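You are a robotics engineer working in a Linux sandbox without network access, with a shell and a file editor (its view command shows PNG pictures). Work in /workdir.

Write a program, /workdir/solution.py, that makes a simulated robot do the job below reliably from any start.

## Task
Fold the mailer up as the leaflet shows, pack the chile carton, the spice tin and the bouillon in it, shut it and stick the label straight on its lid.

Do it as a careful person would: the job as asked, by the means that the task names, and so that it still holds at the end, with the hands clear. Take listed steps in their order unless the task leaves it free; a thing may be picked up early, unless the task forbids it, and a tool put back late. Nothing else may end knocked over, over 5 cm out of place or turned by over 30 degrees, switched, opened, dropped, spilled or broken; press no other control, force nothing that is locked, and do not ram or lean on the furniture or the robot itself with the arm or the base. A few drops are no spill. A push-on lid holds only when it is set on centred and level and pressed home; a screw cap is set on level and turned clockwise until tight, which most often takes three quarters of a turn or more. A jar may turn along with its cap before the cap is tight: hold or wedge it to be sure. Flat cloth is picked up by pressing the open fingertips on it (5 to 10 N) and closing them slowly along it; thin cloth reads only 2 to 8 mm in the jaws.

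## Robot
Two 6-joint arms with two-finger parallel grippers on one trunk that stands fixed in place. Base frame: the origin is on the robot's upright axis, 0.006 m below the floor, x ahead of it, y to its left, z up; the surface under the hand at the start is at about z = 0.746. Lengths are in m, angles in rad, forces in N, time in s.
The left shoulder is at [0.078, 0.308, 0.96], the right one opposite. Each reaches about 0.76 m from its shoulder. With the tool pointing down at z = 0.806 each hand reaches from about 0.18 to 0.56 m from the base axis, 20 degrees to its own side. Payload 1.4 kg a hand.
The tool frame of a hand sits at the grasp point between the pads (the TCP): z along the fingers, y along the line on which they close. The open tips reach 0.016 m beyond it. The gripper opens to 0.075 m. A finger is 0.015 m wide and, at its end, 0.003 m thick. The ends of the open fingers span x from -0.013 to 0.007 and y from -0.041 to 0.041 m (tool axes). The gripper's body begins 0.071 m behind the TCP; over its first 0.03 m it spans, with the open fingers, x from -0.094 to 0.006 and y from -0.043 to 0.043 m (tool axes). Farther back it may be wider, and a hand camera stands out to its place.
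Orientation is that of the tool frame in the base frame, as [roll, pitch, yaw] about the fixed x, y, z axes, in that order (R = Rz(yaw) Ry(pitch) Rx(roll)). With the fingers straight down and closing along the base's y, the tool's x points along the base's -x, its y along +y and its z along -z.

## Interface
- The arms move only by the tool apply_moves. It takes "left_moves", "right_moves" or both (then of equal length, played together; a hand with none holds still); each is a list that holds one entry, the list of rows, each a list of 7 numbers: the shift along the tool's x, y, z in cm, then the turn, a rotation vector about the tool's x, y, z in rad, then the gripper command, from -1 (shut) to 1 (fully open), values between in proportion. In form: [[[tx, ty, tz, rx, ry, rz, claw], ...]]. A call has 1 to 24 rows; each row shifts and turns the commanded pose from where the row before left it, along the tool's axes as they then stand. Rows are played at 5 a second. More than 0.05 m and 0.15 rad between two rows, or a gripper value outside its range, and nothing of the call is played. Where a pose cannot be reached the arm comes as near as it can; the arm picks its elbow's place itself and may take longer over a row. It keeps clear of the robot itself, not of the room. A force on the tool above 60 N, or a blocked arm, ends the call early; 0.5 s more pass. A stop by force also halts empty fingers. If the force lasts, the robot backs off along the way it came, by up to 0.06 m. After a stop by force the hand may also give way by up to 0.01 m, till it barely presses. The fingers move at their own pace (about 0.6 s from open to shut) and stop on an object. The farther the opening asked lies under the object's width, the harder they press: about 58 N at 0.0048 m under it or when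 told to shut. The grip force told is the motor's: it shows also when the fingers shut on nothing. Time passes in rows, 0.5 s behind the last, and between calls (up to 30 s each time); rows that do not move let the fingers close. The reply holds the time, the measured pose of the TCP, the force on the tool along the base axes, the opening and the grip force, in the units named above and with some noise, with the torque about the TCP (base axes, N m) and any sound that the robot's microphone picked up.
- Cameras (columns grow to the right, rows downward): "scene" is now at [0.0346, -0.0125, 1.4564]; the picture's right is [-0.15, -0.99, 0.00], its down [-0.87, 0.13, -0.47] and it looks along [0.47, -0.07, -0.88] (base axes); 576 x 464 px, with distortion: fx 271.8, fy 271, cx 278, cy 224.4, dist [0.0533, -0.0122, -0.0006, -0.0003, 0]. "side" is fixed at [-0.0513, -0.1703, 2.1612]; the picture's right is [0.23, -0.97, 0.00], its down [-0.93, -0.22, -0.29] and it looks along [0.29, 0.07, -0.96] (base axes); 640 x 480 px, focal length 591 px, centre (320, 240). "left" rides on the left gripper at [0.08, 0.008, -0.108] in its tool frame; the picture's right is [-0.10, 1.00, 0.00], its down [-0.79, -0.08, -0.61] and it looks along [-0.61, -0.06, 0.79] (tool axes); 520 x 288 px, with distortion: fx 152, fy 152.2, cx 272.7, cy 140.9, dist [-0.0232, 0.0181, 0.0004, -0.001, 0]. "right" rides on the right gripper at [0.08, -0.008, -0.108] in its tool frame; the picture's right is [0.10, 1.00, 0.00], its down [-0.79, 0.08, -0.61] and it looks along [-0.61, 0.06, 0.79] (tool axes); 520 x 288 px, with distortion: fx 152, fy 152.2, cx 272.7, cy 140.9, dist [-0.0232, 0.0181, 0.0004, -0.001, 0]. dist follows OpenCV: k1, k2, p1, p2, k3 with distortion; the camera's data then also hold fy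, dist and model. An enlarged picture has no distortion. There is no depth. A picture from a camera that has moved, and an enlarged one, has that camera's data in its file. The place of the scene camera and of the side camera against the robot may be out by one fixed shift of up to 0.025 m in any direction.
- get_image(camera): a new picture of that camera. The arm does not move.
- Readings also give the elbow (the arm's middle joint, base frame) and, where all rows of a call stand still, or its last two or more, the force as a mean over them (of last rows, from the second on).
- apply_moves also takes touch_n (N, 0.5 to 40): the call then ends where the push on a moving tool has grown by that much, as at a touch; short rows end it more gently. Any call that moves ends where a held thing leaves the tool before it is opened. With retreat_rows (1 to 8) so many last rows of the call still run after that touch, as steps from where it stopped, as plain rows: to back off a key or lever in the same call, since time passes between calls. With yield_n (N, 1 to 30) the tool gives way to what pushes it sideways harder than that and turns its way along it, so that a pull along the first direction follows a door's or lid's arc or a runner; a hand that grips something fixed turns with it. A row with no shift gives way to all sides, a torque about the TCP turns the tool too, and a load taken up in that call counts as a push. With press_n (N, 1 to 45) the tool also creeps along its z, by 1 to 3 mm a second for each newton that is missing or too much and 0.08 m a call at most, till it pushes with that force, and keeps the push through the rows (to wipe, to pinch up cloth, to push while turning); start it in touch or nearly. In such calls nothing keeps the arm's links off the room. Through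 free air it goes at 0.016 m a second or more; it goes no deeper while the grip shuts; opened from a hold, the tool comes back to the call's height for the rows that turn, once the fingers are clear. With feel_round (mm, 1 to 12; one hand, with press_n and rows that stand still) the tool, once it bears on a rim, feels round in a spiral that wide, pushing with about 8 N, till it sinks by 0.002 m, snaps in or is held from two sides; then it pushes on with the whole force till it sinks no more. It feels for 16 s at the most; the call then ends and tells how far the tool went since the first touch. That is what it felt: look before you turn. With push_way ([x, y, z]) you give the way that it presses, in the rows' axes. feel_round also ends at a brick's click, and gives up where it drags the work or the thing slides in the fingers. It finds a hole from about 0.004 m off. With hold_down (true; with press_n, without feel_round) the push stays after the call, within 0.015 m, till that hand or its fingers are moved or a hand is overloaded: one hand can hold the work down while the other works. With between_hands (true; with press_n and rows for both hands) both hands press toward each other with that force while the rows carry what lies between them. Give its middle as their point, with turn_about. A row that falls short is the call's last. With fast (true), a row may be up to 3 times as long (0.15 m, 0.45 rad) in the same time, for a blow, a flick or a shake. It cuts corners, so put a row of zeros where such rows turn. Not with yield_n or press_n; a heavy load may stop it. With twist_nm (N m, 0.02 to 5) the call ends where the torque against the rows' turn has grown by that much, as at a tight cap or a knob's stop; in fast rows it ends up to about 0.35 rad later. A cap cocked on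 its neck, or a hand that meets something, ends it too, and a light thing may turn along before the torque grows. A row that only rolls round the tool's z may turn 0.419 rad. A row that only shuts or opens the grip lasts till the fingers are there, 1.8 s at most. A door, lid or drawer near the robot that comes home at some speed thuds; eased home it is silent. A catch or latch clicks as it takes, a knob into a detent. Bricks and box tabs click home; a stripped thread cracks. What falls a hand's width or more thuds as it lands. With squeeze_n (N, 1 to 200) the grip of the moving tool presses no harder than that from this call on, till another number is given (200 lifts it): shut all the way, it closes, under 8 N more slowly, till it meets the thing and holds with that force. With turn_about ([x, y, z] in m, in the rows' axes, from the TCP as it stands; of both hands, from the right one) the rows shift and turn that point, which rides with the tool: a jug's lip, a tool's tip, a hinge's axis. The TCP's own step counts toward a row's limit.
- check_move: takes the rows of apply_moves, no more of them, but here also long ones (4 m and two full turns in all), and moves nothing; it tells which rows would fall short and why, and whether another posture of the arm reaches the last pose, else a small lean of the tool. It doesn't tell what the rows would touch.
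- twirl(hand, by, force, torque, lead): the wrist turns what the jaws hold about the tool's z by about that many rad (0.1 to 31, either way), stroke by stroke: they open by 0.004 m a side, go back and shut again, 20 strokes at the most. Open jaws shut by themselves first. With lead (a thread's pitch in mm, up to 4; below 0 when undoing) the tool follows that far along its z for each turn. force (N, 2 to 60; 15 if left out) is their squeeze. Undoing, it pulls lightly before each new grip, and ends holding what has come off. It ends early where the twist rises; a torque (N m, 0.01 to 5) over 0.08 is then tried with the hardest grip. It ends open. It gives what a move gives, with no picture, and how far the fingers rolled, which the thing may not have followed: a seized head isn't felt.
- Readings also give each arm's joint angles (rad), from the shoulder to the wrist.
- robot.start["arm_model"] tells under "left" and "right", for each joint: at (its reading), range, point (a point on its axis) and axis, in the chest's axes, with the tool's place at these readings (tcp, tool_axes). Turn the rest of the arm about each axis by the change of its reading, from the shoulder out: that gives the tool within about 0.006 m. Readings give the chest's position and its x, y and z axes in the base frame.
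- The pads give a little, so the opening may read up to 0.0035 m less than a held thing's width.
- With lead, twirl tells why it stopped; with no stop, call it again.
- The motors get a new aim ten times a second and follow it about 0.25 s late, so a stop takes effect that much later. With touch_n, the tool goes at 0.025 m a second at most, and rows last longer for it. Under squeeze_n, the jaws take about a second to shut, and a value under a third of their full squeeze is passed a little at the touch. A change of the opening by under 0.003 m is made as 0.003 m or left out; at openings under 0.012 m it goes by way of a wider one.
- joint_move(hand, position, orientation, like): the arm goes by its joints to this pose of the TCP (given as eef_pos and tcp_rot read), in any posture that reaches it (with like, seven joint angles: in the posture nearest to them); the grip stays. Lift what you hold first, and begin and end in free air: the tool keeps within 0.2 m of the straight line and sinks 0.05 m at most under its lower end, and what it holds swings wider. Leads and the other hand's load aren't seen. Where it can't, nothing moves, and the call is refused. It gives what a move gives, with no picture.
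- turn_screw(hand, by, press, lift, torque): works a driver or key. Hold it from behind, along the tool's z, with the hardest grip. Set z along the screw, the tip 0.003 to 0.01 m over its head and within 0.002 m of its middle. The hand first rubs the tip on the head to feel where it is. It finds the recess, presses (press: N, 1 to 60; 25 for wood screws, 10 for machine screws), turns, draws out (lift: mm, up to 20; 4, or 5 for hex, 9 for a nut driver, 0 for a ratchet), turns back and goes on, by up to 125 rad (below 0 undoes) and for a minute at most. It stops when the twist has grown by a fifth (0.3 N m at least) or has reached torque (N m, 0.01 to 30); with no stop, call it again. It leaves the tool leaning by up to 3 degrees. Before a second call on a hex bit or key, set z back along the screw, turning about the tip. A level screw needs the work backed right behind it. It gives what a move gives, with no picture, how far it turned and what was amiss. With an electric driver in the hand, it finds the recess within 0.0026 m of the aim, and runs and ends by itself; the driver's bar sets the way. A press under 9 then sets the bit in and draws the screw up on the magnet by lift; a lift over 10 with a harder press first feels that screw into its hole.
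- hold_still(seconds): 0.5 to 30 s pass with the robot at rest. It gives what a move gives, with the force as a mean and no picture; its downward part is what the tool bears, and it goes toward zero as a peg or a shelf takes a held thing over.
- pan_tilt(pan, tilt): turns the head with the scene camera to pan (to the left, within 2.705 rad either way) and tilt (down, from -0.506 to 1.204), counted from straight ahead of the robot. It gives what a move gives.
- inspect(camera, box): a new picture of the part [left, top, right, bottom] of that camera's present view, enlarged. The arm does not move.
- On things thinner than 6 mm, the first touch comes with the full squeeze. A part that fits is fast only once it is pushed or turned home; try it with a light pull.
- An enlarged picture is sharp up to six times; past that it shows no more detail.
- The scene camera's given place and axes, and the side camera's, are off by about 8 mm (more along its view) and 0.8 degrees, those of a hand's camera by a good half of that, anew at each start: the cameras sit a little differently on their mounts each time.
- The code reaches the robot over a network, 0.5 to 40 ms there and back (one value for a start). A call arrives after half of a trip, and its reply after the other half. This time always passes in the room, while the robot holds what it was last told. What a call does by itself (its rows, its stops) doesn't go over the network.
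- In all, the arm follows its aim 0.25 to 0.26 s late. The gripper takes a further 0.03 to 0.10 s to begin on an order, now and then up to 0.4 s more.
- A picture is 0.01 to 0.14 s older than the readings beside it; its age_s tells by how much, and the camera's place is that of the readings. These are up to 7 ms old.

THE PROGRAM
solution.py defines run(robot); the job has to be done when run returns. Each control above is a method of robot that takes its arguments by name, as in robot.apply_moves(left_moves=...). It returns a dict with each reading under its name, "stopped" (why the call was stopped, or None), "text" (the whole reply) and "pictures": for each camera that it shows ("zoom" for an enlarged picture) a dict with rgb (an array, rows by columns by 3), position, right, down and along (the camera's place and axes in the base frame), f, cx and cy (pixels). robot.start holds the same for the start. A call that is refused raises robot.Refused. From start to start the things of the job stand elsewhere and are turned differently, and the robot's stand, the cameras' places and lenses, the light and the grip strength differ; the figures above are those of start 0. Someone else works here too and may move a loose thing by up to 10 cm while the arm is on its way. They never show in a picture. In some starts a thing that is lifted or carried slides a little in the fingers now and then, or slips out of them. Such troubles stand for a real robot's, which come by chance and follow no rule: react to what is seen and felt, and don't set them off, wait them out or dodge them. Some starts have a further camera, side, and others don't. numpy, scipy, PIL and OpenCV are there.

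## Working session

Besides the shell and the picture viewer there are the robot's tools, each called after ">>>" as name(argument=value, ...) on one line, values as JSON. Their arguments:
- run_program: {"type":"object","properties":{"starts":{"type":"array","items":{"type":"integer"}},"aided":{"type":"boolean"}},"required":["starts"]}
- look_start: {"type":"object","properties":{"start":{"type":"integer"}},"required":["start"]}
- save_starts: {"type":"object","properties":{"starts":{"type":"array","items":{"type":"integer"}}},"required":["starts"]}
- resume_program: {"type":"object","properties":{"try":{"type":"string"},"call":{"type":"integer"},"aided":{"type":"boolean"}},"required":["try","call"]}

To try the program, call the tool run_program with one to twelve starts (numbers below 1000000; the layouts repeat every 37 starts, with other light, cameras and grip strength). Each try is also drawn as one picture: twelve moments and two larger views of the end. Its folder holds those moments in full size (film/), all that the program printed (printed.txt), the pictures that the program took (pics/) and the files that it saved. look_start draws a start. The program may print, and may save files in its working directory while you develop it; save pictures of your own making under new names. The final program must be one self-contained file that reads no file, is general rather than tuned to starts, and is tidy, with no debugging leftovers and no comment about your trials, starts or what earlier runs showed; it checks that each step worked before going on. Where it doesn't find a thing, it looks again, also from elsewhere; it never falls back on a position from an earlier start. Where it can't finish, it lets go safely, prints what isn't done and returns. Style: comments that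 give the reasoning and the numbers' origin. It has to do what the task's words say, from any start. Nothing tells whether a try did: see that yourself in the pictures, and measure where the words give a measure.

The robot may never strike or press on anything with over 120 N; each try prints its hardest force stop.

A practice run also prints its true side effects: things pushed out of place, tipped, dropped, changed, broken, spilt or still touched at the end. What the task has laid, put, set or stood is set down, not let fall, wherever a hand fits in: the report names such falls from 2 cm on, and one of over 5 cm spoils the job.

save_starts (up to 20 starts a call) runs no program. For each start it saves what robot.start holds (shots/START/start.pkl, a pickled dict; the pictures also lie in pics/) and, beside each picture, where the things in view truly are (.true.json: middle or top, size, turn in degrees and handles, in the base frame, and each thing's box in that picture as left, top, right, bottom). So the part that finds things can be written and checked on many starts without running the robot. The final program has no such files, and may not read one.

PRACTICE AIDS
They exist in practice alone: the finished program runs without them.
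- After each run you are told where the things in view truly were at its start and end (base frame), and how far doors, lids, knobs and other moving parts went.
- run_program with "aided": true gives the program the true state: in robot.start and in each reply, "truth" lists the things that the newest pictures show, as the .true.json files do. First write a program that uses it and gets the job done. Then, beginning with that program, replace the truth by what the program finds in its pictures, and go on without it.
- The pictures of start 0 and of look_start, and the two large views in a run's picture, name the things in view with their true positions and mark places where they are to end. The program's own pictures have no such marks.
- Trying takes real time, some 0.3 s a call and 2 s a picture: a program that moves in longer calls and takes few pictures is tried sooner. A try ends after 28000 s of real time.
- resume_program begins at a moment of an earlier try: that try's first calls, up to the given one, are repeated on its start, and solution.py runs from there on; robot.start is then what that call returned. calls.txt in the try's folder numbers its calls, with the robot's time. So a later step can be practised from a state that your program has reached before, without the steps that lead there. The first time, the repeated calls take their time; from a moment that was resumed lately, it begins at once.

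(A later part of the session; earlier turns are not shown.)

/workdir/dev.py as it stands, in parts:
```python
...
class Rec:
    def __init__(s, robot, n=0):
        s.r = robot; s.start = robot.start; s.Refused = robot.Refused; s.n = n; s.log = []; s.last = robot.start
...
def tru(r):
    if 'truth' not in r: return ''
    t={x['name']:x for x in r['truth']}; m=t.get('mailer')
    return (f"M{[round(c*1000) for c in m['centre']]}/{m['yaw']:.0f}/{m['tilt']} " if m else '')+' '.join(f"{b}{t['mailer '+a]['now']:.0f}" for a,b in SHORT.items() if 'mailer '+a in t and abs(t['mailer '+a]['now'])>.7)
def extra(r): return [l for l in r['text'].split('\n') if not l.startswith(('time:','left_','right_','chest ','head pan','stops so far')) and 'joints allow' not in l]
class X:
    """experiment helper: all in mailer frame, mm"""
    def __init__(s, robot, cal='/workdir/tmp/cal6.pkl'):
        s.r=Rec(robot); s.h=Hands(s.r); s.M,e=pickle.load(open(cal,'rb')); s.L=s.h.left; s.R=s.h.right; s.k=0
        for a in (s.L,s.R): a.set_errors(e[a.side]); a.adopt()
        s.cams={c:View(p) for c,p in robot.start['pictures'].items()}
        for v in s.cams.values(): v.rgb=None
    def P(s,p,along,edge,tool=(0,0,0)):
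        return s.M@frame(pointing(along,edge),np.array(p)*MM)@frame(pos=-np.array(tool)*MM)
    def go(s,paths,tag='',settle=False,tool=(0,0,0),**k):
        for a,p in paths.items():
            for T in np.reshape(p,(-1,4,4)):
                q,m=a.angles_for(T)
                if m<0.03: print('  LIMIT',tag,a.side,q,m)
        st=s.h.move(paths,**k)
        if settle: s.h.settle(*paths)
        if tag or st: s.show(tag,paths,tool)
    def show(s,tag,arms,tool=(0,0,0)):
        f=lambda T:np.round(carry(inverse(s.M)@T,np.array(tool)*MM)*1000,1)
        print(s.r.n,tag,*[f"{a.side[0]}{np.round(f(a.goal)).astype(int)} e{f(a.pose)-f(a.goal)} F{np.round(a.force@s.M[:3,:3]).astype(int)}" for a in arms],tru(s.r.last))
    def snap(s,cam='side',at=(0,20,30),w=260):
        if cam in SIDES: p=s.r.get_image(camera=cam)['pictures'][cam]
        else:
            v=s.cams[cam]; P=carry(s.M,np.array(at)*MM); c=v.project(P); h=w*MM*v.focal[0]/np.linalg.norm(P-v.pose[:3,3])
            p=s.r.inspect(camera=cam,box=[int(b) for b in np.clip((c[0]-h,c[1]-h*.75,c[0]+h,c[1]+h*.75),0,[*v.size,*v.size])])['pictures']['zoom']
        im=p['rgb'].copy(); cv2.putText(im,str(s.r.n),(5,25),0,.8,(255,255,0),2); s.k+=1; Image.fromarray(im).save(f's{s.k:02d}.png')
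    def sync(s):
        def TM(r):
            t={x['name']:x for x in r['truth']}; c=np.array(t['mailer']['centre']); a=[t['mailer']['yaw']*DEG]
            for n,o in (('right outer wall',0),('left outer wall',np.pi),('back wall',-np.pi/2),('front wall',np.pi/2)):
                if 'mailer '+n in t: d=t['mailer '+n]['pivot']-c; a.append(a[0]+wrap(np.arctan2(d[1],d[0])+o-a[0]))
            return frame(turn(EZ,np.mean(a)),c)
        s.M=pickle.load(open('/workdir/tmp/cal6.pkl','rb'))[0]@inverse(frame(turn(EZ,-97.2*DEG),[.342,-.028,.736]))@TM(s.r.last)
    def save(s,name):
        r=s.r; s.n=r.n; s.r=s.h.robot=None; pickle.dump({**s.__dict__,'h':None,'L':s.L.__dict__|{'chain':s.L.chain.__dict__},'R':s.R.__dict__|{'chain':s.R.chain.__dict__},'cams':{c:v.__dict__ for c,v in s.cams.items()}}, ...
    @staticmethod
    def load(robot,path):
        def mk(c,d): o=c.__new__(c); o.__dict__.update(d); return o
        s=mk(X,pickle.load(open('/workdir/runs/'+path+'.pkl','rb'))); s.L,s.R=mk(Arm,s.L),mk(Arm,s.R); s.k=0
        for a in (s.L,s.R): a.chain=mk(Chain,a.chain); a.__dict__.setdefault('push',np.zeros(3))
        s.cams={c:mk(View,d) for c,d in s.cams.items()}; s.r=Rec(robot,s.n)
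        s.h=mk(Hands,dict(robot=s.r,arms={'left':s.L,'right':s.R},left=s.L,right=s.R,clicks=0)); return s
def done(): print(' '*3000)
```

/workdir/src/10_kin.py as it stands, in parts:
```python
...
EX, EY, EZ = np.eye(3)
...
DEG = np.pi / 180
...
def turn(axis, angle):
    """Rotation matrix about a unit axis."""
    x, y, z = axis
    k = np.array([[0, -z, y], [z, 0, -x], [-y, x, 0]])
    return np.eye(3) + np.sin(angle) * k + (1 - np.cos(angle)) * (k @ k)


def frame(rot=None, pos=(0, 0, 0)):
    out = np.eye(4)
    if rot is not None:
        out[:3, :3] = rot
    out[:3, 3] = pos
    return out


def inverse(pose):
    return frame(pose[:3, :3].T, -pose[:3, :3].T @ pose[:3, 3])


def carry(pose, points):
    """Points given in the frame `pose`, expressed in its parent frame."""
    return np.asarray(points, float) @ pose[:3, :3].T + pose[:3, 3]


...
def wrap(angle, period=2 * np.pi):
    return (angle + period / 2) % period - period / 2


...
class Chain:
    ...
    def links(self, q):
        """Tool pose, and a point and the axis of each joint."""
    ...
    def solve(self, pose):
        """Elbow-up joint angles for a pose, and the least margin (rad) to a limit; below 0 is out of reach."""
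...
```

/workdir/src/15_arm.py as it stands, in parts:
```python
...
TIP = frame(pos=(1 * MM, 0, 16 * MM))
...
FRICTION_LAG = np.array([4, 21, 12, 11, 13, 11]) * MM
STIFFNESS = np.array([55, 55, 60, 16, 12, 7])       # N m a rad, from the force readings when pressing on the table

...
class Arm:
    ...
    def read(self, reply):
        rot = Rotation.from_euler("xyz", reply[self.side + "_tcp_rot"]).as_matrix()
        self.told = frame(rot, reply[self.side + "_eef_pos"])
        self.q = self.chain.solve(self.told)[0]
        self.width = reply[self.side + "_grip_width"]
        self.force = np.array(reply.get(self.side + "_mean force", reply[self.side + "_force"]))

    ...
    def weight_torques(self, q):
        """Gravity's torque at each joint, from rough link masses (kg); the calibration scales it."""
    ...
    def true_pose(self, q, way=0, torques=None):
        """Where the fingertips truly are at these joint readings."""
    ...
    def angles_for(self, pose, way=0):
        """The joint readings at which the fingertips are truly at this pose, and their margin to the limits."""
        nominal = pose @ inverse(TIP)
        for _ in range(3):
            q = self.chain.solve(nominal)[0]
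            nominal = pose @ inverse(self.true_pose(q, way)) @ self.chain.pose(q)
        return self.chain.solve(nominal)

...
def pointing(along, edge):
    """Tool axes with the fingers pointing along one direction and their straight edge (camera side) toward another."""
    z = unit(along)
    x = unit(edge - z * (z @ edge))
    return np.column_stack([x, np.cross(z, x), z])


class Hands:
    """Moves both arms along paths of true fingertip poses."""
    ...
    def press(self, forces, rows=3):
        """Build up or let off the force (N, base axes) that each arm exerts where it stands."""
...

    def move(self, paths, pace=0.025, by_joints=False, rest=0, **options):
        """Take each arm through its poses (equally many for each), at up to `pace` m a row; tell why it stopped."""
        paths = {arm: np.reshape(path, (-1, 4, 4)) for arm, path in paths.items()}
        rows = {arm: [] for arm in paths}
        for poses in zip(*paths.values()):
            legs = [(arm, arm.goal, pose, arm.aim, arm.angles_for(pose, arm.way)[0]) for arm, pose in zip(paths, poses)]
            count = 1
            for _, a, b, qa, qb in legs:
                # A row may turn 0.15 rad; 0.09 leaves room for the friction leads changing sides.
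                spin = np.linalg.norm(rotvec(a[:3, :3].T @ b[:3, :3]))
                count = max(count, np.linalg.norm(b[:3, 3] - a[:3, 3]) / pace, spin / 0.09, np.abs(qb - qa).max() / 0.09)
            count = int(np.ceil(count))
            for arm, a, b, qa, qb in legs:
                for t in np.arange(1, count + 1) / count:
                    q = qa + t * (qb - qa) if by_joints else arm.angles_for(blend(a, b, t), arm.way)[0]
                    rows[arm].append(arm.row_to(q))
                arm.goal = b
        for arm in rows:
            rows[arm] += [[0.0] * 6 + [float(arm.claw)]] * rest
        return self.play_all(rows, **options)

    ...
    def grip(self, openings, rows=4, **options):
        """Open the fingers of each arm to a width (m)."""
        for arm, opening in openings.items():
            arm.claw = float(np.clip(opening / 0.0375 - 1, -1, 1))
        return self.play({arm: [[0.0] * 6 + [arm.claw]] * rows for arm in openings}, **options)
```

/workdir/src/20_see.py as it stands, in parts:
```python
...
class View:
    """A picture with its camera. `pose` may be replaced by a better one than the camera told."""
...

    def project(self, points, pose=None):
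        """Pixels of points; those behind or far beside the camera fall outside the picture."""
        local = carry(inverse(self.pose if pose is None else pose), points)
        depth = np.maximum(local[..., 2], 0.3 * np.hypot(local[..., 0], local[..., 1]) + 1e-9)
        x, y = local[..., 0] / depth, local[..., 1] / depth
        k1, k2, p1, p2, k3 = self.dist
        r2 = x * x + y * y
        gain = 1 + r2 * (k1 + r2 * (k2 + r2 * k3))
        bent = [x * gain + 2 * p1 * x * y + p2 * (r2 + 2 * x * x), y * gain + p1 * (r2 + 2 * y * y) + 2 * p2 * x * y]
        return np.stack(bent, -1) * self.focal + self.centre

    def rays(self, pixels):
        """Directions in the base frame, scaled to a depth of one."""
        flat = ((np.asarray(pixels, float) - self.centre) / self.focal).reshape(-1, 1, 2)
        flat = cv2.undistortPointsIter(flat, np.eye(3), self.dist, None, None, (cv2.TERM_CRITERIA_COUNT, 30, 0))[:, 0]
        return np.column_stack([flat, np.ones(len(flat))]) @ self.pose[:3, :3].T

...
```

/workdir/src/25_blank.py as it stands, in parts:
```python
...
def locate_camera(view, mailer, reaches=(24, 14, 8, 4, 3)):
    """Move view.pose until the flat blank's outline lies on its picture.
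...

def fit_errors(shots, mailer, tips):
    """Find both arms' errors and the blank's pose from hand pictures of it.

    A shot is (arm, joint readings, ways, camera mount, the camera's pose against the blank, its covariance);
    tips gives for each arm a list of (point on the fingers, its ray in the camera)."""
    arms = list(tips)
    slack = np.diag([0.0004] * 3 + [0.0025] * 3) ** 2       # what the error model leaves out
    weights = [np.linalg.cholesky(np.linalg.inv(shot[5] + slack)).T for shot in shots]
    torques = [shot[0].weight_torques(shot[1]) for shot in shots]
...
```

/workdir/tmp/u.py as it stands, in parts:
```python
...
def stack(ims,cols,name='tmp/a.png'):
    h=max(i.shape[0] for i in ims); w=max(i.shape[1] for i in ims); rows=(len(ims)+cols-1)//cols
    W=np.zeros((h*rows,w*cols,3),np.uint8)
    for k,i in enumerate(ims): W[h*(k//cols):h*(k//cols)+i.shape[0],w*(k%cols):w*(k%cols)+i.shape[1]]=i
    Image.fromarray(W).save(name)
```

```bash
cd /workdir && cat > tmp/summ.py <<'E'
import json,glob,pickle,numpy as np
for s in range(37):
    th={}
    for f in glob.glob(f'shots/{s}/pics/*.true.json'):
        for t in json.load(open(f))['things']: th[t['name']]=t
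    print(s,*[f"{k}({th[n]['centre'][0]*100:.0f},{th[n]['centre'][1]*100:.0f},{th[n]['yaw']:.0f})" for n,k in (('mailer','M'),('chile carton','c'),('spice tin','t'),('bouillon','b'),('label','l')) if n in th])
E
python3 tmp/summ.py; cat exp/e3.py; sed -n 1,60p runs/005_start6/printed.txt | cut -c1-200
```

```text
0 M(34,-6,-79) c(68,14,-46) t(43,32,124) b(21,-44,-178) l(46,-35,-117)
1 M(35,2,-116) c(59,37,-75) t(38,31,1) b(38,-32,-140) l(54,-41,-105)
2 M(30,4,-84) c(45,32,68) t(38,44,-30) b(22,-29,-83) l(35,-32,-75)
3 M(26,-16,-106) c(39,35,133) t(46,2,75) b(23,-52,-138) l(37,-45,-81)
4 M(45,-16,-106) c(52,20,-83) t(41,16,-115) b(31,-47,-2) l(44,-49,-89)
5 M(24,-9,-95) c(23,24,-124) t(44,12,58) b(21,-38,74) l(46,-38,-76)
6 M(34,-3,-97) c(58,22,132) t(36,41,123) b(56,-26,-155) l(52,-38,-121)
7 M(36,-11,-80) c(31,29,145) t(39,20,-5) b(33,-42,-73) l(45,-48,-96)
8 M(34,5,-93) c(56,26,-10) t(43,36,-42) b(23,-30,14) l(49,-24,-65)
9 M(33,1,-109) c(36,33,-97) t(56,40,26) b(37,-31,11) l(47,-35,-92)
10 M(48,-0,151) c(34,25,-41) t(67,29,4) b(22,-36,109) l(38,-41,-105)
11 M(34,-5,-64) c(50,28,-67) t(27,28,-158) b(55,-43,-12) l(74,-38,-74)
12 M(44,19,134) c(33,50,-8) t(44,47,109) b(37,-16,-34) l(51,-27,-93)
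13 M(40,-14,-71) c(37,18,69) t(56,20,-110) b(22,-50,-68) l(41,-50,-74)
14 M(27,-7,-66) c(35,18,-92) t(29,31,-123) b(22,-36,101) l(28,-51,-77)
15 M(47,-3,-25) c(48,40,-113) t(34,44,120) b(35,-27,-3) l(46,-41,-74)
16 M(37,10,-95) c(44,42,-131) t(62,31,166) b(43,-32,159) l(57,-25,-108)
17 M(48,-3,-47) c(71,32,-65) t(52,32,-147) b(46,-50,-79) l(36,-31,-115)
18 M(35,-2,-84) c(55,39,-94) t(45,27,-118) b(46,-36,106) l(55,-28,-57)
19 M(32,5,-109) c(70,24,44) t(46,34,-64) b(26,-25,8) l(45,-30,-80)
20 M(35,15,-115) c(58,41,165) t(33,44,135) b(50,-16,3) l(52,-30,-114)
21 M(47,-18,-35) c(59,25,72) t(36,8,-148) b(28,-53,30) l(37,-60,-93)
22 M(41,10,-90) c(48,43,-169) t(26,36,-70) b(32,-11,106) l(46,-33,-73)
23 M(36,-2,-105) c(56,24,-11) t(42,33,-164) b(32,-38,-107) l(44,-40,-66)
24 M(39,-3,-95) c(57,18,-31) t(26,21,45) b(38,-41,141) l(48,-47,-101)
25 M(30,16,-76) c(51,42,38) t(31,48,11) b(41,-33,-95) l(55,-16,-40)
26 M(36,-2,-47) c(57,32,170) t(33,29,146) b(27,-21,60) l(24,-36,-98)
27 M(27,3,-79) c(38,29,-136) t(25,35,-120) b(31,-38,141) l(50,-35,-113)
28 M(31,-3,-51) c(32,37,85) t(23,26,162) b(24,-26,-97) l(42,-36,-48)
29 M(34,15,-108) c(55,37,168) t(21,48,72) b(28,-38,140) l(50,-29,-67)
30 M(34,-9,-83) c(47,16,95) t(48,33,149) b(25,-40,-151) l(43,-41,-102)
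31 M(43,-1,-78) c(42,43,-58) t(37,31,-20) b(23,-37,-90) l(39,-40,-94)
32 M(24,-3,-110) c(63,13,-86) t(35,29,87) b(22,-40,-75) l(34,-43,-117)
33 M(26,11,-87) c(30,57,-107) t(22,40,-86) b(30,-21,1) l(45,-10,-102)
34 M(27,0,-124) c(26,40,169) t(36,30,112) b(28,-26,-102) l(42,-33,-126)
35 M(32,-8,-129) c(52,23,-115) t(32,19,25) b(53,-42,47) l(34,-52,-81)
36 M(36,6,-86) c(31,49,40) t(33,35,-178) b(34,-31,-44) l(48,-37,-69)
def run(robot):
    x=X.load(robot,'007_start6/placed'); L,R,P=x.L,x.R,x.P
    hl=lambda p:P(p,(.4,.1,-1),(-1,-.6,0))
    hr=lambda p:P(p,(-.1,0,-1),(1,-.6,0))
    M=x.M; x.M=frame(turn(EZ,-np.pi/2),[.35,-.02,x.M[2,3]])
    x.go({L:hl((-80,0,20)),R:hr((110,0,20))},'a')
    D=[]
    for d in [(0,0,-10),(0,0,-25),(25,0,-25),(-25,0,-25),(0,25,-25),(0,-25,-25),(0,0,-35),(20,20,-30),(-20,20,-30),(0,0,-20),(0,0,-5)]:
        x.go({L:hl(np.add((-80,0,0),d)),R:hr(np.add((110,0,0),d))},'k',pace=.01,rest=2)
        for a in (L,R): D.append((a.side,a.q,a.chain.solve(a.command)[0],a.force,x.r.last[a.side+'_torque'],a.chain.links(a.q)))
    pickle.dump(D,open('k.pkl','wb'))
    x.go({L:hl((-80,0,20)),R:hr((110,0,30))},'a')
    x.M=M
    f=lambda p,tilt=20:P(p,(-.25,np.sin(tilt*DEG),-np.cos(tilt*DEG)),(1,0,0))
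    x.go({L:hl((-60,35,20)),R:f((60,-137,30))},'b',by_joints=True); print(R.goal[:3,3],R.q,R.aim,carry(R.goal,[.087,0,-.135]))
    x.go({R:f((60,-137,8))},'low')
    x.go({R:f((60,-60,60))},'c')
    T=R.chain.pose(R.aim)
    r=x.r.joint_move(hand='right',position=list(T[:3,3]),orientation=list(Rotation.from_matrix(T[:3,:3]).as_euler('xyz'))); R.read(r); R.command=T; R.way*=0; x.show('jm',[R])
    x.go({R:f((80,-30,80))},'d',rest=2)
    x.go({R:f((60,-60,60))},'e',rest=2)
    done()
/workdir/runs/005_start6 True
left 1 [-6.6164  7.0788 -3.2661] [-2.4164  3.7788  1.6339] [  0. -19.  13.  14.  18.  -9.] [-3.6, 0.4, 0.8]
left 2 [ 2.9654 -4.0296 -5.049 ] [ 0.4654 -1.4296 -7.649 ] [ -2.  26.  -7. -10. -11.  10.] [2.2, -1.3, -1.0]
left 3 [-0.5858 -0.5939 -0.759 ] [ 0.0142 -0.1939 -0.859 ] [ -5.  -5.  11. -12. -10.   8.] [-1.7, 1.0, -0.4]
left 4 [-0.6472  1.85   -8.094 ] [-0.0472  1.05   -7.594 ] [ -6.  24. -15.  19. -15. -14.] [2.2, -2.3, -0.7]
left 5 [ 5.1965 -8.2908  2.3162] [-1.1035 -1.8908  3.9162] [ -1. -20.  14.  -9. -15.  11.] [-3.3, 2.8, -0.9]
left 6 [-0.5934  6.0945 -7.8106] [-0.3934  1.3945 -7.0106] [  4.  27. -14.   9.  14. -11.] [2.9, 0.0, 1.1]
left 7 [-2.8941  1.2956 -8.7424] [-2.4941  1.5956 -8.6424] [ -6.  22.  -7.   9. -17.  11.] [1.1, -0.8, -0.3]
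left 8 [6.7096 2.7283 3.4109] [2.5096 1.0283 5.8109] [  1. -28.  26. -18.  14. -14.] [-5.3, 1.8, -0.3]
left 9 [-13.166    1.2411 -11.034 ] [-3.566  -2.2589 -4.534 ] [ 6. 17. -8.  9. -9.  7.] [1.1, -0.5, -0.7]
left 10 [ 7.4883 -0.1892  0.1019] [1.0883 0.5108 3.3019] [  4. -25.  22. -18.  19.  -7.] [-4.7, 0.8, -0.3]
left 11 [-3.5769  2.4561 -9.2038] [-0.7769  0.8561 -7.1038] [ -6.  22.  -9.   8. -13.  11.] [2.1, -1.0, -0.6]
left 12 [ 0.5065 -5.2464  2.6257] [-2.3935 -2.5464  2.3257] [  6. -16.  15. -12. -14. -13.] [-2.6, 2.3, 0.0]
left 13 [-3.1515  3.5688 -9.116 ] [-1.4515  0.6688 -7.416 ] [  7.  26. -14.  18.  16.   9.] [1.2, -1.9, -0.5]
left 14 [-5.3464 -4.7072 -9.7154] [-3.1464 -3.3072 -8.3154] [  7.  23. -11.  15. -10.  11.] [2.2, -1.9, -0.8]
left 15 [1.1257 1.5489 3.9843] [1.9257 0.8489 4.1843] [-11. -13.  15. -21. -16. -15.] [-1.3, 2.1, 0.3]
left 16 [6.9579 1.3052 3.3762] [2.6579 0.8052 3.7762] [  1. -20.  14. -15.  17.  17.] [-3.1, 1.3, 0.5]
left 17 [ -9.0697   0.7741 -16.6872] [ -6.8697   3.2741 -16.2872] [ -0.  26.   6.  10. -13. -12.] [1.2, -0.6, -0.4]
left 18 [ 0.1167  0.922  -7.0747] [-0.0833 -0.478  -6.5747] [  6.  24. -11.   5.  15.  15.] [1.2, -1.8, 0.0]
left 19 [ 1.6447  1.8519 -0.8785] [ 1.0447 -0.1481  0.6215] [  7. -17.  15. -26.  19.  21.] [-2.5, 0.8, -0.1]
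left 20 [ 4.95   -4.5676  6.6628] [ 5.65   -4.5676  6.4628] [  5. -11.  -9. -11. -15. -10.] [-0.9, 0.1, 0.7]
left 21 [-5.6505 -2.1703  6.3193] [-4.3505 -0.9703  6.2193] [  3. -20.  11.  10. -13.  11.] [-2.1, 1.1, 0.1]
left 22 [ -2.8935   0.5118 -10.7254] [ 0.0065 -0.1882 -9.0254] [ -5.  30. -14.   8. -14.  11.] [2.4, -1.8, -1.6]
10 [ 4.5  2.6 18.2] [-1.08, 1.46, 0.75] []
5 [ 4.9  2.1 12.7] [-0.63, 1.49, 1.12] []
2 [ 5.2  1.7 10.3] [-1.02, 1.58, 1.03] []
0 [5.4 1.2 8.3] [-0.87, 1.37, 0.98] []
-2 [5.7 0.9 5.9] [-0.79, 1.04, 0.56] []
-4 [5.6 0.8 4.2] [-0.83, 1.47, 1.02] []
-6 [5.9 0.8 2.3] [-0.46, 1.48, 0.91] []
-9 [6.3 0.4 2. ] [-0.87, 1.8, 2.19] []
-12 [6.3 0.4 1.9] [0.23, 1.52, 3.47] []
-15 [6.2 0.4 1.7] [-0.68, 2.46, 5.31] []
-15 [6.2 0.4 1.7] [-1.16, 2.46, 5.61] []
-15 [6.2 0.4 1.7] [-1.19, 2.48, 5.24] []
-10 [6.3 0.4 1.9] [-0.51, 1.33, 4.74] []
-5 [6.3 0.5 2.1] [0.07, 1.07, 4.54] []
0 [6.2 0.6 2.4] [-0.71, 0.46, 2.93] []
5 [5.8 1.  2.6] [0.11, 0.03, 1.48] []
10 [5.6 1.3 2.9] [0.62, -0.44, 0.48] []
right 1 [ 0.5693 -4.6734  3.3341] [ 4.6693 -1.5734  5.6341] [ -2. -14. -12.  11.  14. -12.] [0.1, 0.4, 0.9]
right 2 [0.7685 2.8809 1.7891] [-0.0315  0.4809  2.7891] [ -5. -19.  12. -10. -12.  10.] [-3.4, -1.6, 0.0]
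right 3 [-2.2993 -1.5651 -4.2014] [-0.8993 -0.8651 -3.3014] [  4.  15. -14.  17.  12.   9.] [1.9, 0.6, -1.1]
right 4 [ 8.1822 -1.2788 -1.9264] [-0.2178 -0.8788  2.3736] [  4. -23.  23. -18.  16.  -3.] [-4.9, -0.2, 0.8]
right 5 [ 3.5519  1.752  12.8693] [ 3.6519  1.752  12.1693] [ -2. -23.  -5.   3. -12. -11.] [-1.3, -0.4, 1.8]
right 6 [ -7.1548  -0.6871 -11.0094] [-1.0548 -0.1871 -7.2094] [  6.  24. -12.  10.  16.  17.] [1.4, 1.1, -1.0]
right 7 [5.3999 2.2838 5.6528] [2.0999 0.8838 6.0528] [ -3. -15.   2.  -3. -11.  -9.] [-3.1, -1.5, 0.1]
right 8 [ -5.4412  -0.8031 -10.1236] [ -3.6412  -1.6031 -10.1236] [ -3.  38. -20.  14.  -9.  15.] [2.7, 1.5, -1.1]
right 9 [ -3.5881  -3.2381 -11.1486] [-1.2881 -0.5381 -9.3486] [  5.  28. -13.   8.  13.  -9.] [2.7, 1.5, -1.3]
right 10 [ -7.5682   5.574  -14.5283] [ -7.2682   1.674  -14.2283] [  5.  28.   9.  -6. -13.  -8.] [-0.8, 0.9, -1.7]
right 11 [ 6.2412 -4.5372 -9.6247] [ 4.3412 -0.8372 -7.0247] [  2.  25. -12. -10.  14.  12.] [2.6, -0.4, -0.4]
right 12 [-4.2965 -4.1582  0.6036] [-1.9965 -2.8582  1.9036] [  0. -15.  10.  16.  15.  11.] [-3.0, -0.9, 1.4]
right 13 [ 1.5128  3.1266 -4.1564] [-3.3872 -1.1734 -3.7564] [ -6.   8.   8.  -1. -12.  12.] [-1.9, -0.7, -0.8]
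right 14 [-6.1713  3.8357  5.5027] [-4.1713  2.1357  5.8027] [  5. -18.   6.  14. -12. -10.] [-2.8, -2.5, 0.1]
right 15 [7.0572 4.2625 4.6802] [6.5572 4.5625 4.4802] [  4. -18.  -9.  -6. -11. -10.] [-0.1, -1.0, 1.3]
right 16 [0.028  2.5342 4.8046] [0.728  2.2342 5.1046] [ -0. -18.   4.  -4.  -1.   9.] [-1.5, -3.8, 0.7]
right 17 [ 0.0898 -2.4707 -5.0586] [ 0.6898 -1.0707 -5.7586] [  3.  26. -15.   8.  14.   9.] [1.9, 1.7, -0.4]
right 18 [-2.9627  3.2999 -0.0558] [-0.9627 -0.1001  3.0442] [ -3. -20.  19. -12. -16. -13.] [-1.9, -3.2, -0.7]
right 19 [ 5.0338 -0.9223  4.4087] [1.8338 0.1777 5.3087] [  4. -18.   5.  -3.  11. -10.] [-4.6, -1.6, -0.4]
right 20 [-2.1635 -4.7143  5.0053] [-0.9635 -2.8143  6.1053] [ -1. -25.  14.   6.  13.  -8.] [-5.1, 0.1, 0.5]
```

```bash
cd /workdir && cat > tmp/t.py <<'E'
from u import *
st,data=pickle.load(open('runs/005_start6/cal.pkl','rb'))
ims=[]
for s in ('left','right'):
    D=[d[3]['rgb'] for d in data if d[0]==s][:22]
    ims.append(D[3]); 
    mx=np.percentile(D,80,axis=0).astype(np.uint8)
    ims.append(cv2.resize(mx[105:141,240:305],(520,288),interpolation=cv2.INTER_NEAREST))
stack(ims,2)
E
python3 tmp/t.py
```

```text
(no output)
```

View /workdir/tmp/a.png

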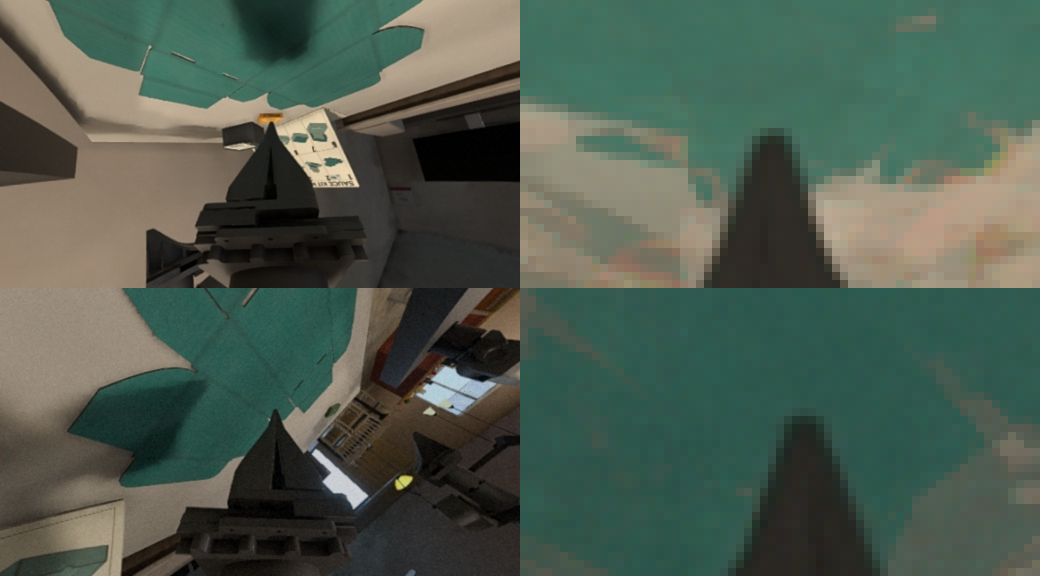

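```bash
cd /workdir && python3 - <<'E'
import re
s=open('src/20_see.py').read()
s=s.replace('''    def project(self''','''    def balance(self):
        """Take out the colour cast: the brightest tenth of a picture of the table is the pale grey top."""
        colours = self.rgb[::3, ::3].reshape(-1, 3)
        light = colours.sum(1)
        white = np.median(colours[light >= np.percentile(light, 90)], axis=0)
        self.rgb *= white[1] / white
        return self

    def project(self''')
open('src/20_see.py','w').write(s)
s=open('src/25_blank.py').read()
s=s.replace('''def fit_errors(''','''def finger_apex(views, near):
    """The pixel of the shut fingers' end: they are what stays dark in all of a hand's pictures."""
    left, top = int(near[0]) - 20, int(near[1]) - 14
    light = np.percentile([view.rgb[top:top + 34, left:left + 41, 1] for view in views], 80, axis=0)
    light = cv2.resize(light, None, fx=8, fy=8, interpolation=cv2.INTER_LINEAR)
    limit = (np.percentile(light[-40:], 10) + np.percentile(light[:40], 20)) / 2
    _, labels, stats, _ = cv2.connectedComponentsWithStats((light < limit).astype(np.uint8))
    rows, columns = np.nonzero(labels == 1 + np.argmax(stats[1:, cv2.CC_STAT_AREA]))
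    return np.array([left + (columns[rows < rows.min() + 16].mean() + 0.5) / 8, top + rows.min() / 8]) - 0.5


def fit_errors(''')
open('src/25_blank.py','w').write(s)
s=open('dev.py').read()
a=s.index("    def __init__(s, robot, cal="); b=s.index("    def P(s,p")
s=s[:a]+'''    def __init__(s, robot):
        s.r=Rec(robot); s.h=Hands(s.r); s.L=s.h.left; s.R=s.h.right; s.k=0
        s.cams={c:View(p) for c,p in robot.start['pictures'].items()}
        for v in s.cams.values(): v.rgb=None
        s.T0=TM(robot.start); s.M=s.M0=devcal(s.r,s.h,s.T0)
'''+s[b:]
a=s.index("    def sync(s):"); b=s.index("    def save(s")
s=s[:a]+"    def sync(s): s.M=s.M0@inverse(s.T0)@TM(s.r.last)\n"+s[b:]
s=s.replace("class X:",'''def TM(r):
    t={x['name']:x for x in r['truth']}; c=np.array(t['mailer']['centre']); a=[t['mailer']['yaw']*DEG]
    for n,o in (('right outer wall',0),('left outer wall',np.pi),('back wall',-np.pi/2),('front wall',np.pi/2)):
        if 'mailer '+n in t: d=t['mailer '+n]['pivot']-c; a.append(a[0]+wrap(np.arctan2(d[1],d[0])+o-a[0]))
    return frame(turn(EZ,np.mean(a)),c)
LOG=[]
_play=Hands.play
def _logged(self,rows,**o):
    st=_play(self,rows,**o); r=self.robot.last
    for a in rows: LOG.append(dict(n=self.robot.n,side=a.side,q=a.q,aim=a.aim,cmd=a.chain.solve(a.command)[0],way=a.way,F=a.force,T=r[a.side+'_torque'],g=a.weight_torques(a.q),links=a.chain.links(a.q),push=a.push))
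    return st
Hands.play=_logged
def devcal(robot,h,M,n=18):
    rng=np.random.default_rng(1); c=M[:3,3]; shots=[]; tips={}
    home={a:frame(pointing(-EZ,-EX),[0.27,-a.sign*.34,0.98]) for a in h.arms.values()}
    for a in home: a.claw=-1
    h.move(home,by_joints=True,pace=.035)
    for a in home:
        sg=-a.sign; poses=[]; views=[]; lags=[]
        while len(poses)<n:
            z=np.array([rng.uniform(-.5,.8),-sg*rng.uniform(-.4,1.0),-1]); b=np.pi-sg*rng.uniform(-1.2,2.4)
            T=frame(pointing(z,np.array([np.cos(b),np.sin(b),0])),c+[rng.uniform(-.08,.12),sg*rng.uniform(-.03,.2),rng.uniform(.045,.12)])
            q,mg=a.angles_for(T)
            if mg<.15 or carry(T,[.1,0,-.136])[0]<.22 or carry(T,[0,0,-.2])[0]<.24: continue
            poses.append((T,q))
        while poses:
            T,q=poses.pop(int(np.argmin([np.abs(q-a.aim).max() for T,q in poses])))
            h.move({a:T},by_joints=True,pace=.035,rest=2)
            v=View(robot.get_image(camera=a.side)['pictures'][a.side]).balance(); views.append(v)
            mount=inverse(a.told@TIP)@v.told
            if shots and shots[-1][0] is a: v.pose=v.told@corr
            C=locate_camera(v,M); lags.append((a.way,a.chain.solve(a.command)[0]-a.q))
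            if C is None: print('fail'); continue
            corr=inverse(v.told)@v.pose
            shots.append((a,a.q,a.way,mount,inverse(M)@v.pose,C))
        p=np.array([.0055,0,-.0005]); v.pose=mount; near=v.project(p); ap=finger_apex(views,near); print(near,ap)
        v.pose=np.eye(4); tips[a]=[(p,v.rays([ap])[0])]
        h.move({a:home[a]},by_joints=True,pace=.035)
    M2,lo=fit_errors(shots,M,tips); print(np.round(lo,1),(inverse(M)@M2)[:3,3])
    for a in home: a.goal=a.true_pose(a.aim,a.way)
    return M2
class X:''')
s=s.replace("def done(): print","def done(): pickle.dump(LOG,open('log.pkl','wb')); print")
open('dev.py','w').write(s)
E
cat > exp/e7.py <<'E'
def run(robot):
    x=X(robot); L,R,P=x.L,x.R,x.P
    f=lambda p,tilt=15:P(p,(-.15,np.sin(tilt*DEG),-np.cos(tilt*DEG)),(1,0,0)); 
    hl=lambda p:P(p,(.2,0,-1),(-1,-.3,0))
    x.go({L:hl((-70,45,30)),R:f((20,-136,40))},'ready',by_joints=True)
    x.save('cal')
    x.go({L:hl((-70,45,1))},pace=.008); x.h.press({L:-10*EZ}); x.show('hold',[L])
    x.go({R:f((20,-136,8))},'low')
    x.go({R:f((20,-136,-4))},'table',pace=.004)
    for k in range(1,6): x.go({R:f((20+10*k,-136+3.5*k,-4))},'wipe',pace=.004)
    for z in (0,4,10,20): x.go({R:f((70,-118,z))},'up',pace=.004)
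    x.snap()
    if ' F' not in tru(x.r.last): return done()
    x.save('up')
    for y,z in ((-95,35),(-68,40),(-45,40),(-25,35),(-20,15),(-20,0)):
        x.go({R:[f((60,y,max(z,35))),f((60,y,z))]},'fold',pace=.012)
        x.go({R:[f((60,y,40)),f((60,-140,40))]},'free',pace=.02)
        print('   later',tru(x.r.hold_still(seconds=3)))
        x.go({R:[f((60,-140,8)),f((60,-115,8)),f((60,-115,25))]})
    print('   later',tru(x.r.hold_still(seconds=20)))
    done()
E
./mk exp/e7.py
```

```text
(no output)
```

>>> run_program(starts=[31], aided=true)

```text
start 31: the program ran to its end; ended at 128 s after 90 calls; force stops 0; side effects: kit box is still touched; picture: runs/012_start31/film.png
truly, at the start (base frame, m): mailer middle [0.431, -0.006, 0.738], turned -78.0 degrees; chile carton middle [0.421, 0.431, 0.745], turned -58.0 degrees; mailer inside top [0.435, -0.005, 0.739], turned -78.0 degrees; spice tin middle [0.374, 0.313, 0.745], turned -20.0 degrees; bouillon middle [0.228, -0.37, 0.744], turned -90.0 degrees; label middle [0.389, -0.405, 0.811], turned -94.0 degrees; mailer right front ear middle [0.362, -0.152, 0.738], turned to -0.0 degrees (shut 90.0, open 0.0); mailer right outer wall middle [0.458, -0.138, 0.738], turned to 0.0 degrees (shut 90.0, open 0.0); mailer right wall top middle [0.465, -0.172, 0.738], turned to 0.0 degrees (shut 90.0, open 0.0); mailer right inner wall middle [0.472, -0.206, 0.738], turned to 0.0 degrees (shut 90.0, open 0.0); mailer front wall middle [0.335, -0.025, 0.738], turned to 0.0 degrees (shut 90.0, open 0.0); mailer left front ear middle [0.31, 0.102, 0.738], turned to -0.0 degrees (shut 90.0, open 0.0); mailer left wall top middle [0.397, 0.161, 0.738], turned to 0.0 degrees (shut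 90.0, open 0.0); mailer left inner wall middle [0.39, 0.194, 0.738], turned to 0.0 degrees (shut 90.0, open 0.0); mailer left outer wall middle [0.404, 0.126, 0.738], turned to 0.0 degrees (shut 90.0, open 0.0); mailer right back ear middle [0.552, -0.114, 0.738], turned to 0.0 degrees (shut 90.0, open 0.0)
truly, at the end (base frame, m): mailer middle [0.433, -0.006, 0.738], turned -78.0 degrees; chile carton middle [0.421, 0.431, 0.745], turned -58.0 degrees; mailer inside top [0.437, -0.006, 0.739], turned -78.0 degrees; spice tin middle [0.374, 0.313, 0.745], turned -20.0 degrees; bouillon middle [0.228, -0.37, 0.744], turned -90.0 degrees; label middle [0.389, -0.405, 0.811], turned -94.0 degrees; mailer right front ear middle [0.366, -0.154, 0.738], turned to 0.0 degrees (shut 90.0, open 0.0); mailer front wall middle [0.337, -0.027, 0.738], turned to 0.1 degrees (shut 90.0, open 0.0); mailer left outer wall middle [0.404, 0.125, 0.738], turned to 0.0 degrees (shut 90.0, open 0.0); mailer left back ear middle [0.499, 0.141, 0.738], turned to 0.0 degrees (shut 90.0, open 0.0); mailer back wall middle [0.529, 0.015, 0.738], turned to 0.0 degrees (shut 90.0, open 0.0); mailer left wall top middle [0.396, 0.16, 0.738], turned to -0.0 degrees (shut 90.0, open 0.0); mailer left inner wall middle [0.389, 0.193, 0.738], turned to -0.0 degrees (shut 90.0, open 0.0); mailer right outer wall middle [0.462, -0.138, 0.738], turned to 0.0 degrees (shut 90.0, open 0.0); mailer left front ear middle [0.31, 0.1, 0.738], turned to 0.0 degrees (shut 90.0, open 0.0); mailer left lid wing middle [0.599, 0.148, 0.738], turned to 0.0 degrees (shut 90.0, open 0.0)
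truly, parts that move: mailer right front ear turns from 90 (shut) to 0 (open) degrees: -0 at the start, -0 to -0 on the way, 0 at the end; mailer right outer wall turns from 90 (shut) to 0 (open) degrees: 0 at the start, 0 to 0 on the way, 0 at the end; mailer right wall top turns from 90 (shut) to 0 (open) degrees: 0 at the start, 0 to 0 on the way, 0 at the end; mailer right inner wall turns from 90 (shut) to 0 (open) degrees: 0 at the start, 0 to 0 on the way, 0 at the end; mailer front wall turns from 90 (shut) to 0 (open) degrees: 0 at the start, 0 to 0.1 on the way, 0.1 at the end; mailer left front ear turns from 90 (shut) to 0 (open) degrees: -0 at the start, -0 to -0 on the way, 0 at the end; mailer left wall top turns from 90 (shut) to 0 (open) degrees: 0 at the start, 0 to 0 on the way, -0 at the end; mailer left inner wall turns from 90 (shut) to 0 (open) degrees: 0 at the start, 0 to 0 on the way, -0 at the end
```

```bash
cd /workdir && ./last
```

```text
runs/012_start31
[270.5874 121.2866] [269.8846 118. ]
[273.3566 121.7388] [273.7006 124.25 ]
[2.5 0.7 0.9 1.3 1. 1.6 1.2 1.5 0.7 1. 1.3 1.6 0.9 2.3 1.1 1.1 1.3 1.3 0.8 1.3 1.5 1.4 1. 0.8 1.8 1.2 0.8 1.4 1.1 1. 1. 1.4 1.3 0.8 1.2 1.5] [-0.0145 0.0025 0.0032]
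76 ready l[-70 45 30] e[-3.2 -1.5 -0.7] F[-4 -3 0] r[ 20 -136 40] e[ 5. -3.7 -4.5] F[0 0 0] M[431, -6, 738]/-78/0 
CHECKPOINT cal 76
78 hold l[-70 45 1] e[-0.6 -1.2 -1.7] F[ 0 1 18] M[431, -6, 738]/-78/0 
79 low r[ 20 -136 8] e[ 6.3 -4.2 -5.9] F[0 0 1] M[431, -6, 738]/-78/0 
80 table r[ 20 -136 -4] e[ 3.5 -0.6 4.5] F[ 1 -2 10] M[431, -6, 738]/-78/0 
81 wipe r[ 30 -132 -4] e[-6.3 -3.9 4.2] F[-2 -2 7] M[431, -6, 738]/-78/0 
82 wipe r[ 40 -129 -4] e[-15.4 -6.7 4.1] F[-4 -3 6] M[431, -6, 738]/-78/0 
83 wipe r[ 50 -126 -4] e[-24.9 -9.6 4.5] F[-5 -4 5] M[431, -6, 738]/-78/0 
84 wipe r[ 60 -122 -4] e[-34.2 -12.4 4.6] F[-7 -5 7] M[431, -6, 738]/-78/0 
85 wipe r[ 70 -118 -4] e[-34.4 -10.4 4.3] F[-7 -5 8] M[431, -6, 738]/-78/0 
86 up r[ 70 -118 0] e[-29.9 -10.8 0.8] F[-5 -4 3] M[432, -6, 738]/-78/0 
87 up r[ 70 -118 4] e[-20.5 -10. -3.4] F[-3 -2 0] M[433, -6, 738]/-78/0 
88 up r[ 70 -118 10] e[-2.9 -5.8 -4.1] F[ 0 0 -2] M[433, -6, 738]/-78/0 
89 up r[ 70 -118 20] e[-3.4 -1.9 -3.4] F[ 0 0 -2] M[433, -6, 738]/-78/0 
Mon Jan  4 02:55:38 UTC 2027
```

```bash
cd /workdir && cat > tmp/t.py <<'E'
from u import *
L=pickle.load(open('runs/012_start31/log.pkl','rb'))
for d in L:
    if d['side']=='right':
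        tool,pts,ax=d['links']; tau=np.cross(ax,tool[:3,3]-pts)@d['F']+ax@d['T']
        print(d['n'],np.round(d['aim'],2),np.round(d['way']).astype(int),np.round((d['q']-d['aim'])*1000).astype(int),np.round((d['q']-d['cmd'])*1000).astype(int),np.round(tau,2))
E
python3 tmp/t.py | sed 's/  */ /g'
```

```text
1 [-0.16 -0.05 1.81 1.38 1.57 -0.16] [-1 -1 1 1 1 -1] [-3 -9 -4 1 9 11] [ 1 12 -16 -10 -4 22] [ 0.03 -0.38 -0.58 -0.16 -0.02 0.02]
39 [ 0.57 0.66 1.41 0.98 1.17 -1.1 ] [ 1 1 -1 -1 -1 -1] [ 1 1 6 2 -1 0] [ -3 -20 18 13 12 11] [0.21 0.59 1.23 0.89 0.01 0.16]
41 [ 0.41 0.96 0.99 1.17 1.19 -0.37] [-1 1 -1 1 1 1] [ 0 1 -1 4 1 3] [ 4 -20 11 -7 -12 -8] [ 0.27 0.63 1.37 1.18 -0.04 0.05]
43 [0.39 0.97 0.94 0.98 1.73 0.12] [-1 1 -1 -1 1 1] [ 0 5 -11 12 -4 1] [ 4 -16 1 23 -17 -10] [ 0.12 0.52 1.19 1.11 -0.08 -0.04]
45 [0.29 1.01 1.21 1.38 1.74 0.82] [-1 1 1 1 1 1] [-1 3 -4 -2 5 1] [ 3 -18 -16 -13 -8 -10] [-0.03 -0.14 0.04 0.13 -0.04 -0.01]
47 [0.02 0.69 1.62 0.82 1.27 1.14] [-1 -1 1 -1 -1 1] [ 2 8 -3 3 0 6] [ 6 29 -14 14 13 -5] [-0.39 -0.03 -0.84 -0.66 0.19 0.13]
49 [0.08 0.62 1.62 0.56 1.18 1.18] [ 1 -1 1 -1 -1 1] [2 7 4 2 4 4] [-2 28 -3 13 17 -7] [-0.53 0.33 -0.3 -0.34 0.33 0.03]
51 [0.25 0.74 1.64 0.63 1. 1.33] [ 1 1 1 1 -1 1] [ 2 12 -11 7 2 2] [ -2 -9 -22 -4 15 -9] [ 0.1 -0.31 -0.17 -0.02 -0.09 -0.01]
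53 [0.48 0.81 1.55 0.47 1.15 1.13] [ 1 1 -1 -1 1 -1] [ 1 3 -1 5 0 -2] [ -3 -18 11 16 -13 9] [ 0.67 0.47 1.27 0.84 -0.27 -0.11]
55 [0.54 0.92 1.19 0.55 1.62 1.04] [ 1 1 -1 1 1 -1] [ 1 -5 5 2 1 1] [ -3 -26 17 -9 -12 12] [ 0.05 0.44 1.25 0.98 -0.07 -0.12]
57 [0.38 0.71 1.54 0.49 2.01 1.22] [-1 -1 1 -1 1 1] [-3 8 11 -9 -3 2] [ 1 29 -1 2 -16 -9] [ 0.18 0.02 -0.87 -0.68 -0.07 0.09]
59 [0.62 0.29 2.14 0.15 1.36 1.28] [ 1 -1 1 -1 -1 1] [ 3 -1 -1 7 -1 6] [ -1 20 -13 18 12 -5] [-0.2 -0.14 -0.76 -0.42 0.12 0.07]
61 [ 0.45 0.32 2.56 -0.43 1.48 1.31] [-1 1 1 -1 1 1] [1 8 8 3 5 0] [ 5 -13 -4 14 -8 -11] [ 0.19 -0.44 -0.38 -0.15 -0.19 0.06]
63 [0.39 0.88 1.49 0.19 1.03 0.61] [-1 1 -1 1 -1 -1] [ 1 -2 7 -13 1 1] [ 5 -23 19 -25 14 13] [ 0.65 0.09 0.86 0.57 -0.31 0.02]
65 [ 0.31 0.24 2.43 -0.19 1.26 -0.61] [-1 -1 1 -1 1 -1] [ 1 5 2 -4 2 2] [ 5 26 -10 7 -11 13] [-0.08 0.08 -0.53 -0.29 0.05 -0.01]
67 [ 0.15 0.55 2.12 -0.22 1.14 -1.07] [-1 1 -1 -1 -1 -1] [ 5 7 -4 2 1 2] [ 9 -15 8 13 14 13] [ 0.18 -0.09 0.57 0.34 -0.11 0.14]
69 [ 0.57 0.41 2.17 -0.02 1.94 -1.33] [ 1 -1 1 1 1 -1] [ 3 10 -4 1 -3 -1] [ -1 31 -16 -10 -16 10] [ 0.14 0.28 -0.35 -0.25 -0.24 -0. ]
71 [ 0.93 0.27 2.35 -0.05 1.94 -1.01] [ 1 -1 1 -1 1 1] [ 2 2 0 3 -2 1] [ -2 23 -12 14 -15 -10] [ 0.21 0.11 -0.53 -0.29 -0.22 -0.04]
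73 [ 0.76 1.14 0.73 1.09 2.02 -0.93] [-1 1 -1 1 1 1] [ 2 7 -15 6 -3 8] [ 6 -15 -2 -5 -16 -3] [-0.74 0.8 1.39 1.25 0.08 0.17]
75 [-0.16 -0.05 1.81 1.38 1.57 -0.16] [-1 -1 1 1 -1 1] [ 0 -10 6 -4 2 -4] [ 4 11 -5 -15 15 -15] [-0.04 -0.28 -0.66 -0.35 0.1 -0.03]
76 [ 0.88 0.4 2.18 0.33 1.6 -0.82] [ 1 1 1 -1 1 -1] [-4 10 6 6 -6 2] [ -8 -11 -6 17 -19 13] [-0.01 -0.07 -0.12 -0.06 -0.02 -0.03]
79 [ 0.89 0.5 2.21 0.2 1.6 -0.82] [ 1 1 1 -1 1 -1] [-7 16 -1 17 -3 -8] [-11 -5 -13 28 -16 -1] [-0.1 -0.37 -0.26 -0.04 0.05 0.01]
80 [ 0.89 0.53 2.22 0.16 1.6 -0.82] [ 1 1 1 -1 1 0] [ 0 -16 2 22 13 -5] [ -4 -37 -10 33 0 -10] [ 0.16 -2.6 -0.95 0.19 0.29 -0.05]
81 [ 0.85 0.52 2.23 0.15 1.59 -0.85] [-1 -1 1 -1 -1 -1] [ 14 -13 -9 26 -13 10] [ 18 8 -21 37 0 21] [ 0.82 -1.9 -0.85 0.03 -0.2 0.11]
82 [ 0.82 0.52 2.25 0.14 1.58 -0.88] [-1 -1 1 -1 -1 -1] [ 21 -16 -10 20 -48 14] [ 25 5 -22 31 -35 25] [ 1.43 -1.8 -1. -0.12 -0.56 0.14]
83 [ 0.79 0.51 2.26 0.13 1.57 -0.91] [-1 -1 1 -1 -1 -1] [ 29 -20 -9 11 -84 23] [ 33 1 -20 22 -71 34] [ 2.07 -1.58 -0.77 -0.07 -0.99 0.22]
84 [ 0.76 0.5 2.27 0.13 1.56 -0.94] [-1 -1 1 -1 -1 -1] [ 37 -21 -10 8 -121 26] [ 41 0 -22 19 -108 37] [ 2.78 -2. -1.05 -0.13 -1.43 0.29]
85 [ 0.72 0.5 2.28 0.12 1.55 -0.97] [-1 -1 1 -1 -1 -1] [ 38 -19 -10 4 -117 25] [ 42 2 -22 15 -104 36] [ 2.68 -2.18 -1.12 -0.13 -1.35 0.26]
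86 [ 0.72 0.49 2.28 0.14 1.55 -0.97] [-1 -1 -1 1 -1 -1] [ 27 -9 -8 2 -120 12] [ 31 12 4 -9 -107 23] [ 2.11 -0.61 -0.03 0.13 -1.21 0.24]
87 [ 0.72 0.47 2.27 0.16 1.55 -0.97] [-1 -1 -1 1 -1 -1] [ 15 4 -6 4 -97 6] [ 19 25 6 -7 -84 17] [ 1.25 0.04 -0.04 -0.02 -0.72 0.11]
88 [ 0.72 0.45 2.27 0.18 1.55 -0.97] [-1 -1 -1 1 -1 -1] [ -3 8 -2 13 -36 -5] [ 2 29 10 2 -23 6] [-0.04 0.64 0.54 0.17 -0.08 0.03]
89 [ 0.72 0.42 2.26 0.22 1.55 -0.97] [-1 -1 -1 1 -1 -1] [ -2 6 6 -14 -26 -6] [ 2 27 18 -25 -13 5] [-0.07 0.5 0.4 0.11 -0.05 0.04]
```

```bash
cd /workdir
sed -i 's/^STIFFNESS = np.array(\[55, 55, 60, 16, 12, 7\])/STIFFNESS = np.array([80, 80, 80, 10, 10, 10])/' src/15_arm.py
sed -i 's/def move(self, paths, pace=0.025, by_joints=False, rest=0,/def move(self, paths, pace=0.025, by_joints=False, rest=2,/' src/15_arm.py
cat > exp/e7.py <<'E'
def run(robot):
    x=X.load(robot,'012_start31/cal'); L,R,P=x.L,x.R,x.P; W=x.M[:3,:3]
    f=lambda p,tilt=4:P(p,(-.1,np.sin(tilt*DEG),-np.cos(tilt*DEG)),(1,0,0)); 
    hl=lambda p:P(p,(.2,0,-1),(-1,-.3,0))
    x.go({L:hl((-70,45,1)),R:f((60,-136,8))},pace=.008); x.h.press({L:-8*EZ}); x.show('hold',[L,R])
    x.go({R:f((60,-136,-2))},'table',pace=.004)
    x.h.grip({R:.014}); x.show('open',[R]); print(R.width)
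    x.h.press({R:W@(0,2.5,-1)}); x.show('push',[R])
    for z in (0,3,8,15): x.go({R:f((60,-136,z))},'up',pace=.004)
    x.snap()
    if ' F' not in tru(x.r.last): return done()
    arc=lambda a,r=68:(60,-66.5-r*np.cos(a*DEG),r*np.sin(a*DEG))
    x.go({R:f(arc(25),20)},'a25',pace=.006)
    x.go({R:f((60,-115,25),25)},'under',pace=.006)
    x.h.press({R:W@(0,0,0)}); x.h.grip({R:0}); x.show('off',[R])
    x.save('up')
    for y,z in ((-95,35),(-68,40),(-45,40),(-25,35),(-20,15),(-20,0)):
        x.go({R:[f((60,y,max(z,35))),f((60,y,z))]},'fold',pace=.012)
        x.go({R:[f((60,y,40)),f((60,-140,40))]},'free',pace=.02)
        print('   later',tru(x.r.hold_still(seconds=3)))
        x.go({R:[f((60,-140,8)),f((60,-115,8)),f((60,-115,25))]})
    print('   later',tru(x.r.hold_still(seconds=20)))
    done()
E
./mk exp/e7.py
```

```text
(no output)
```

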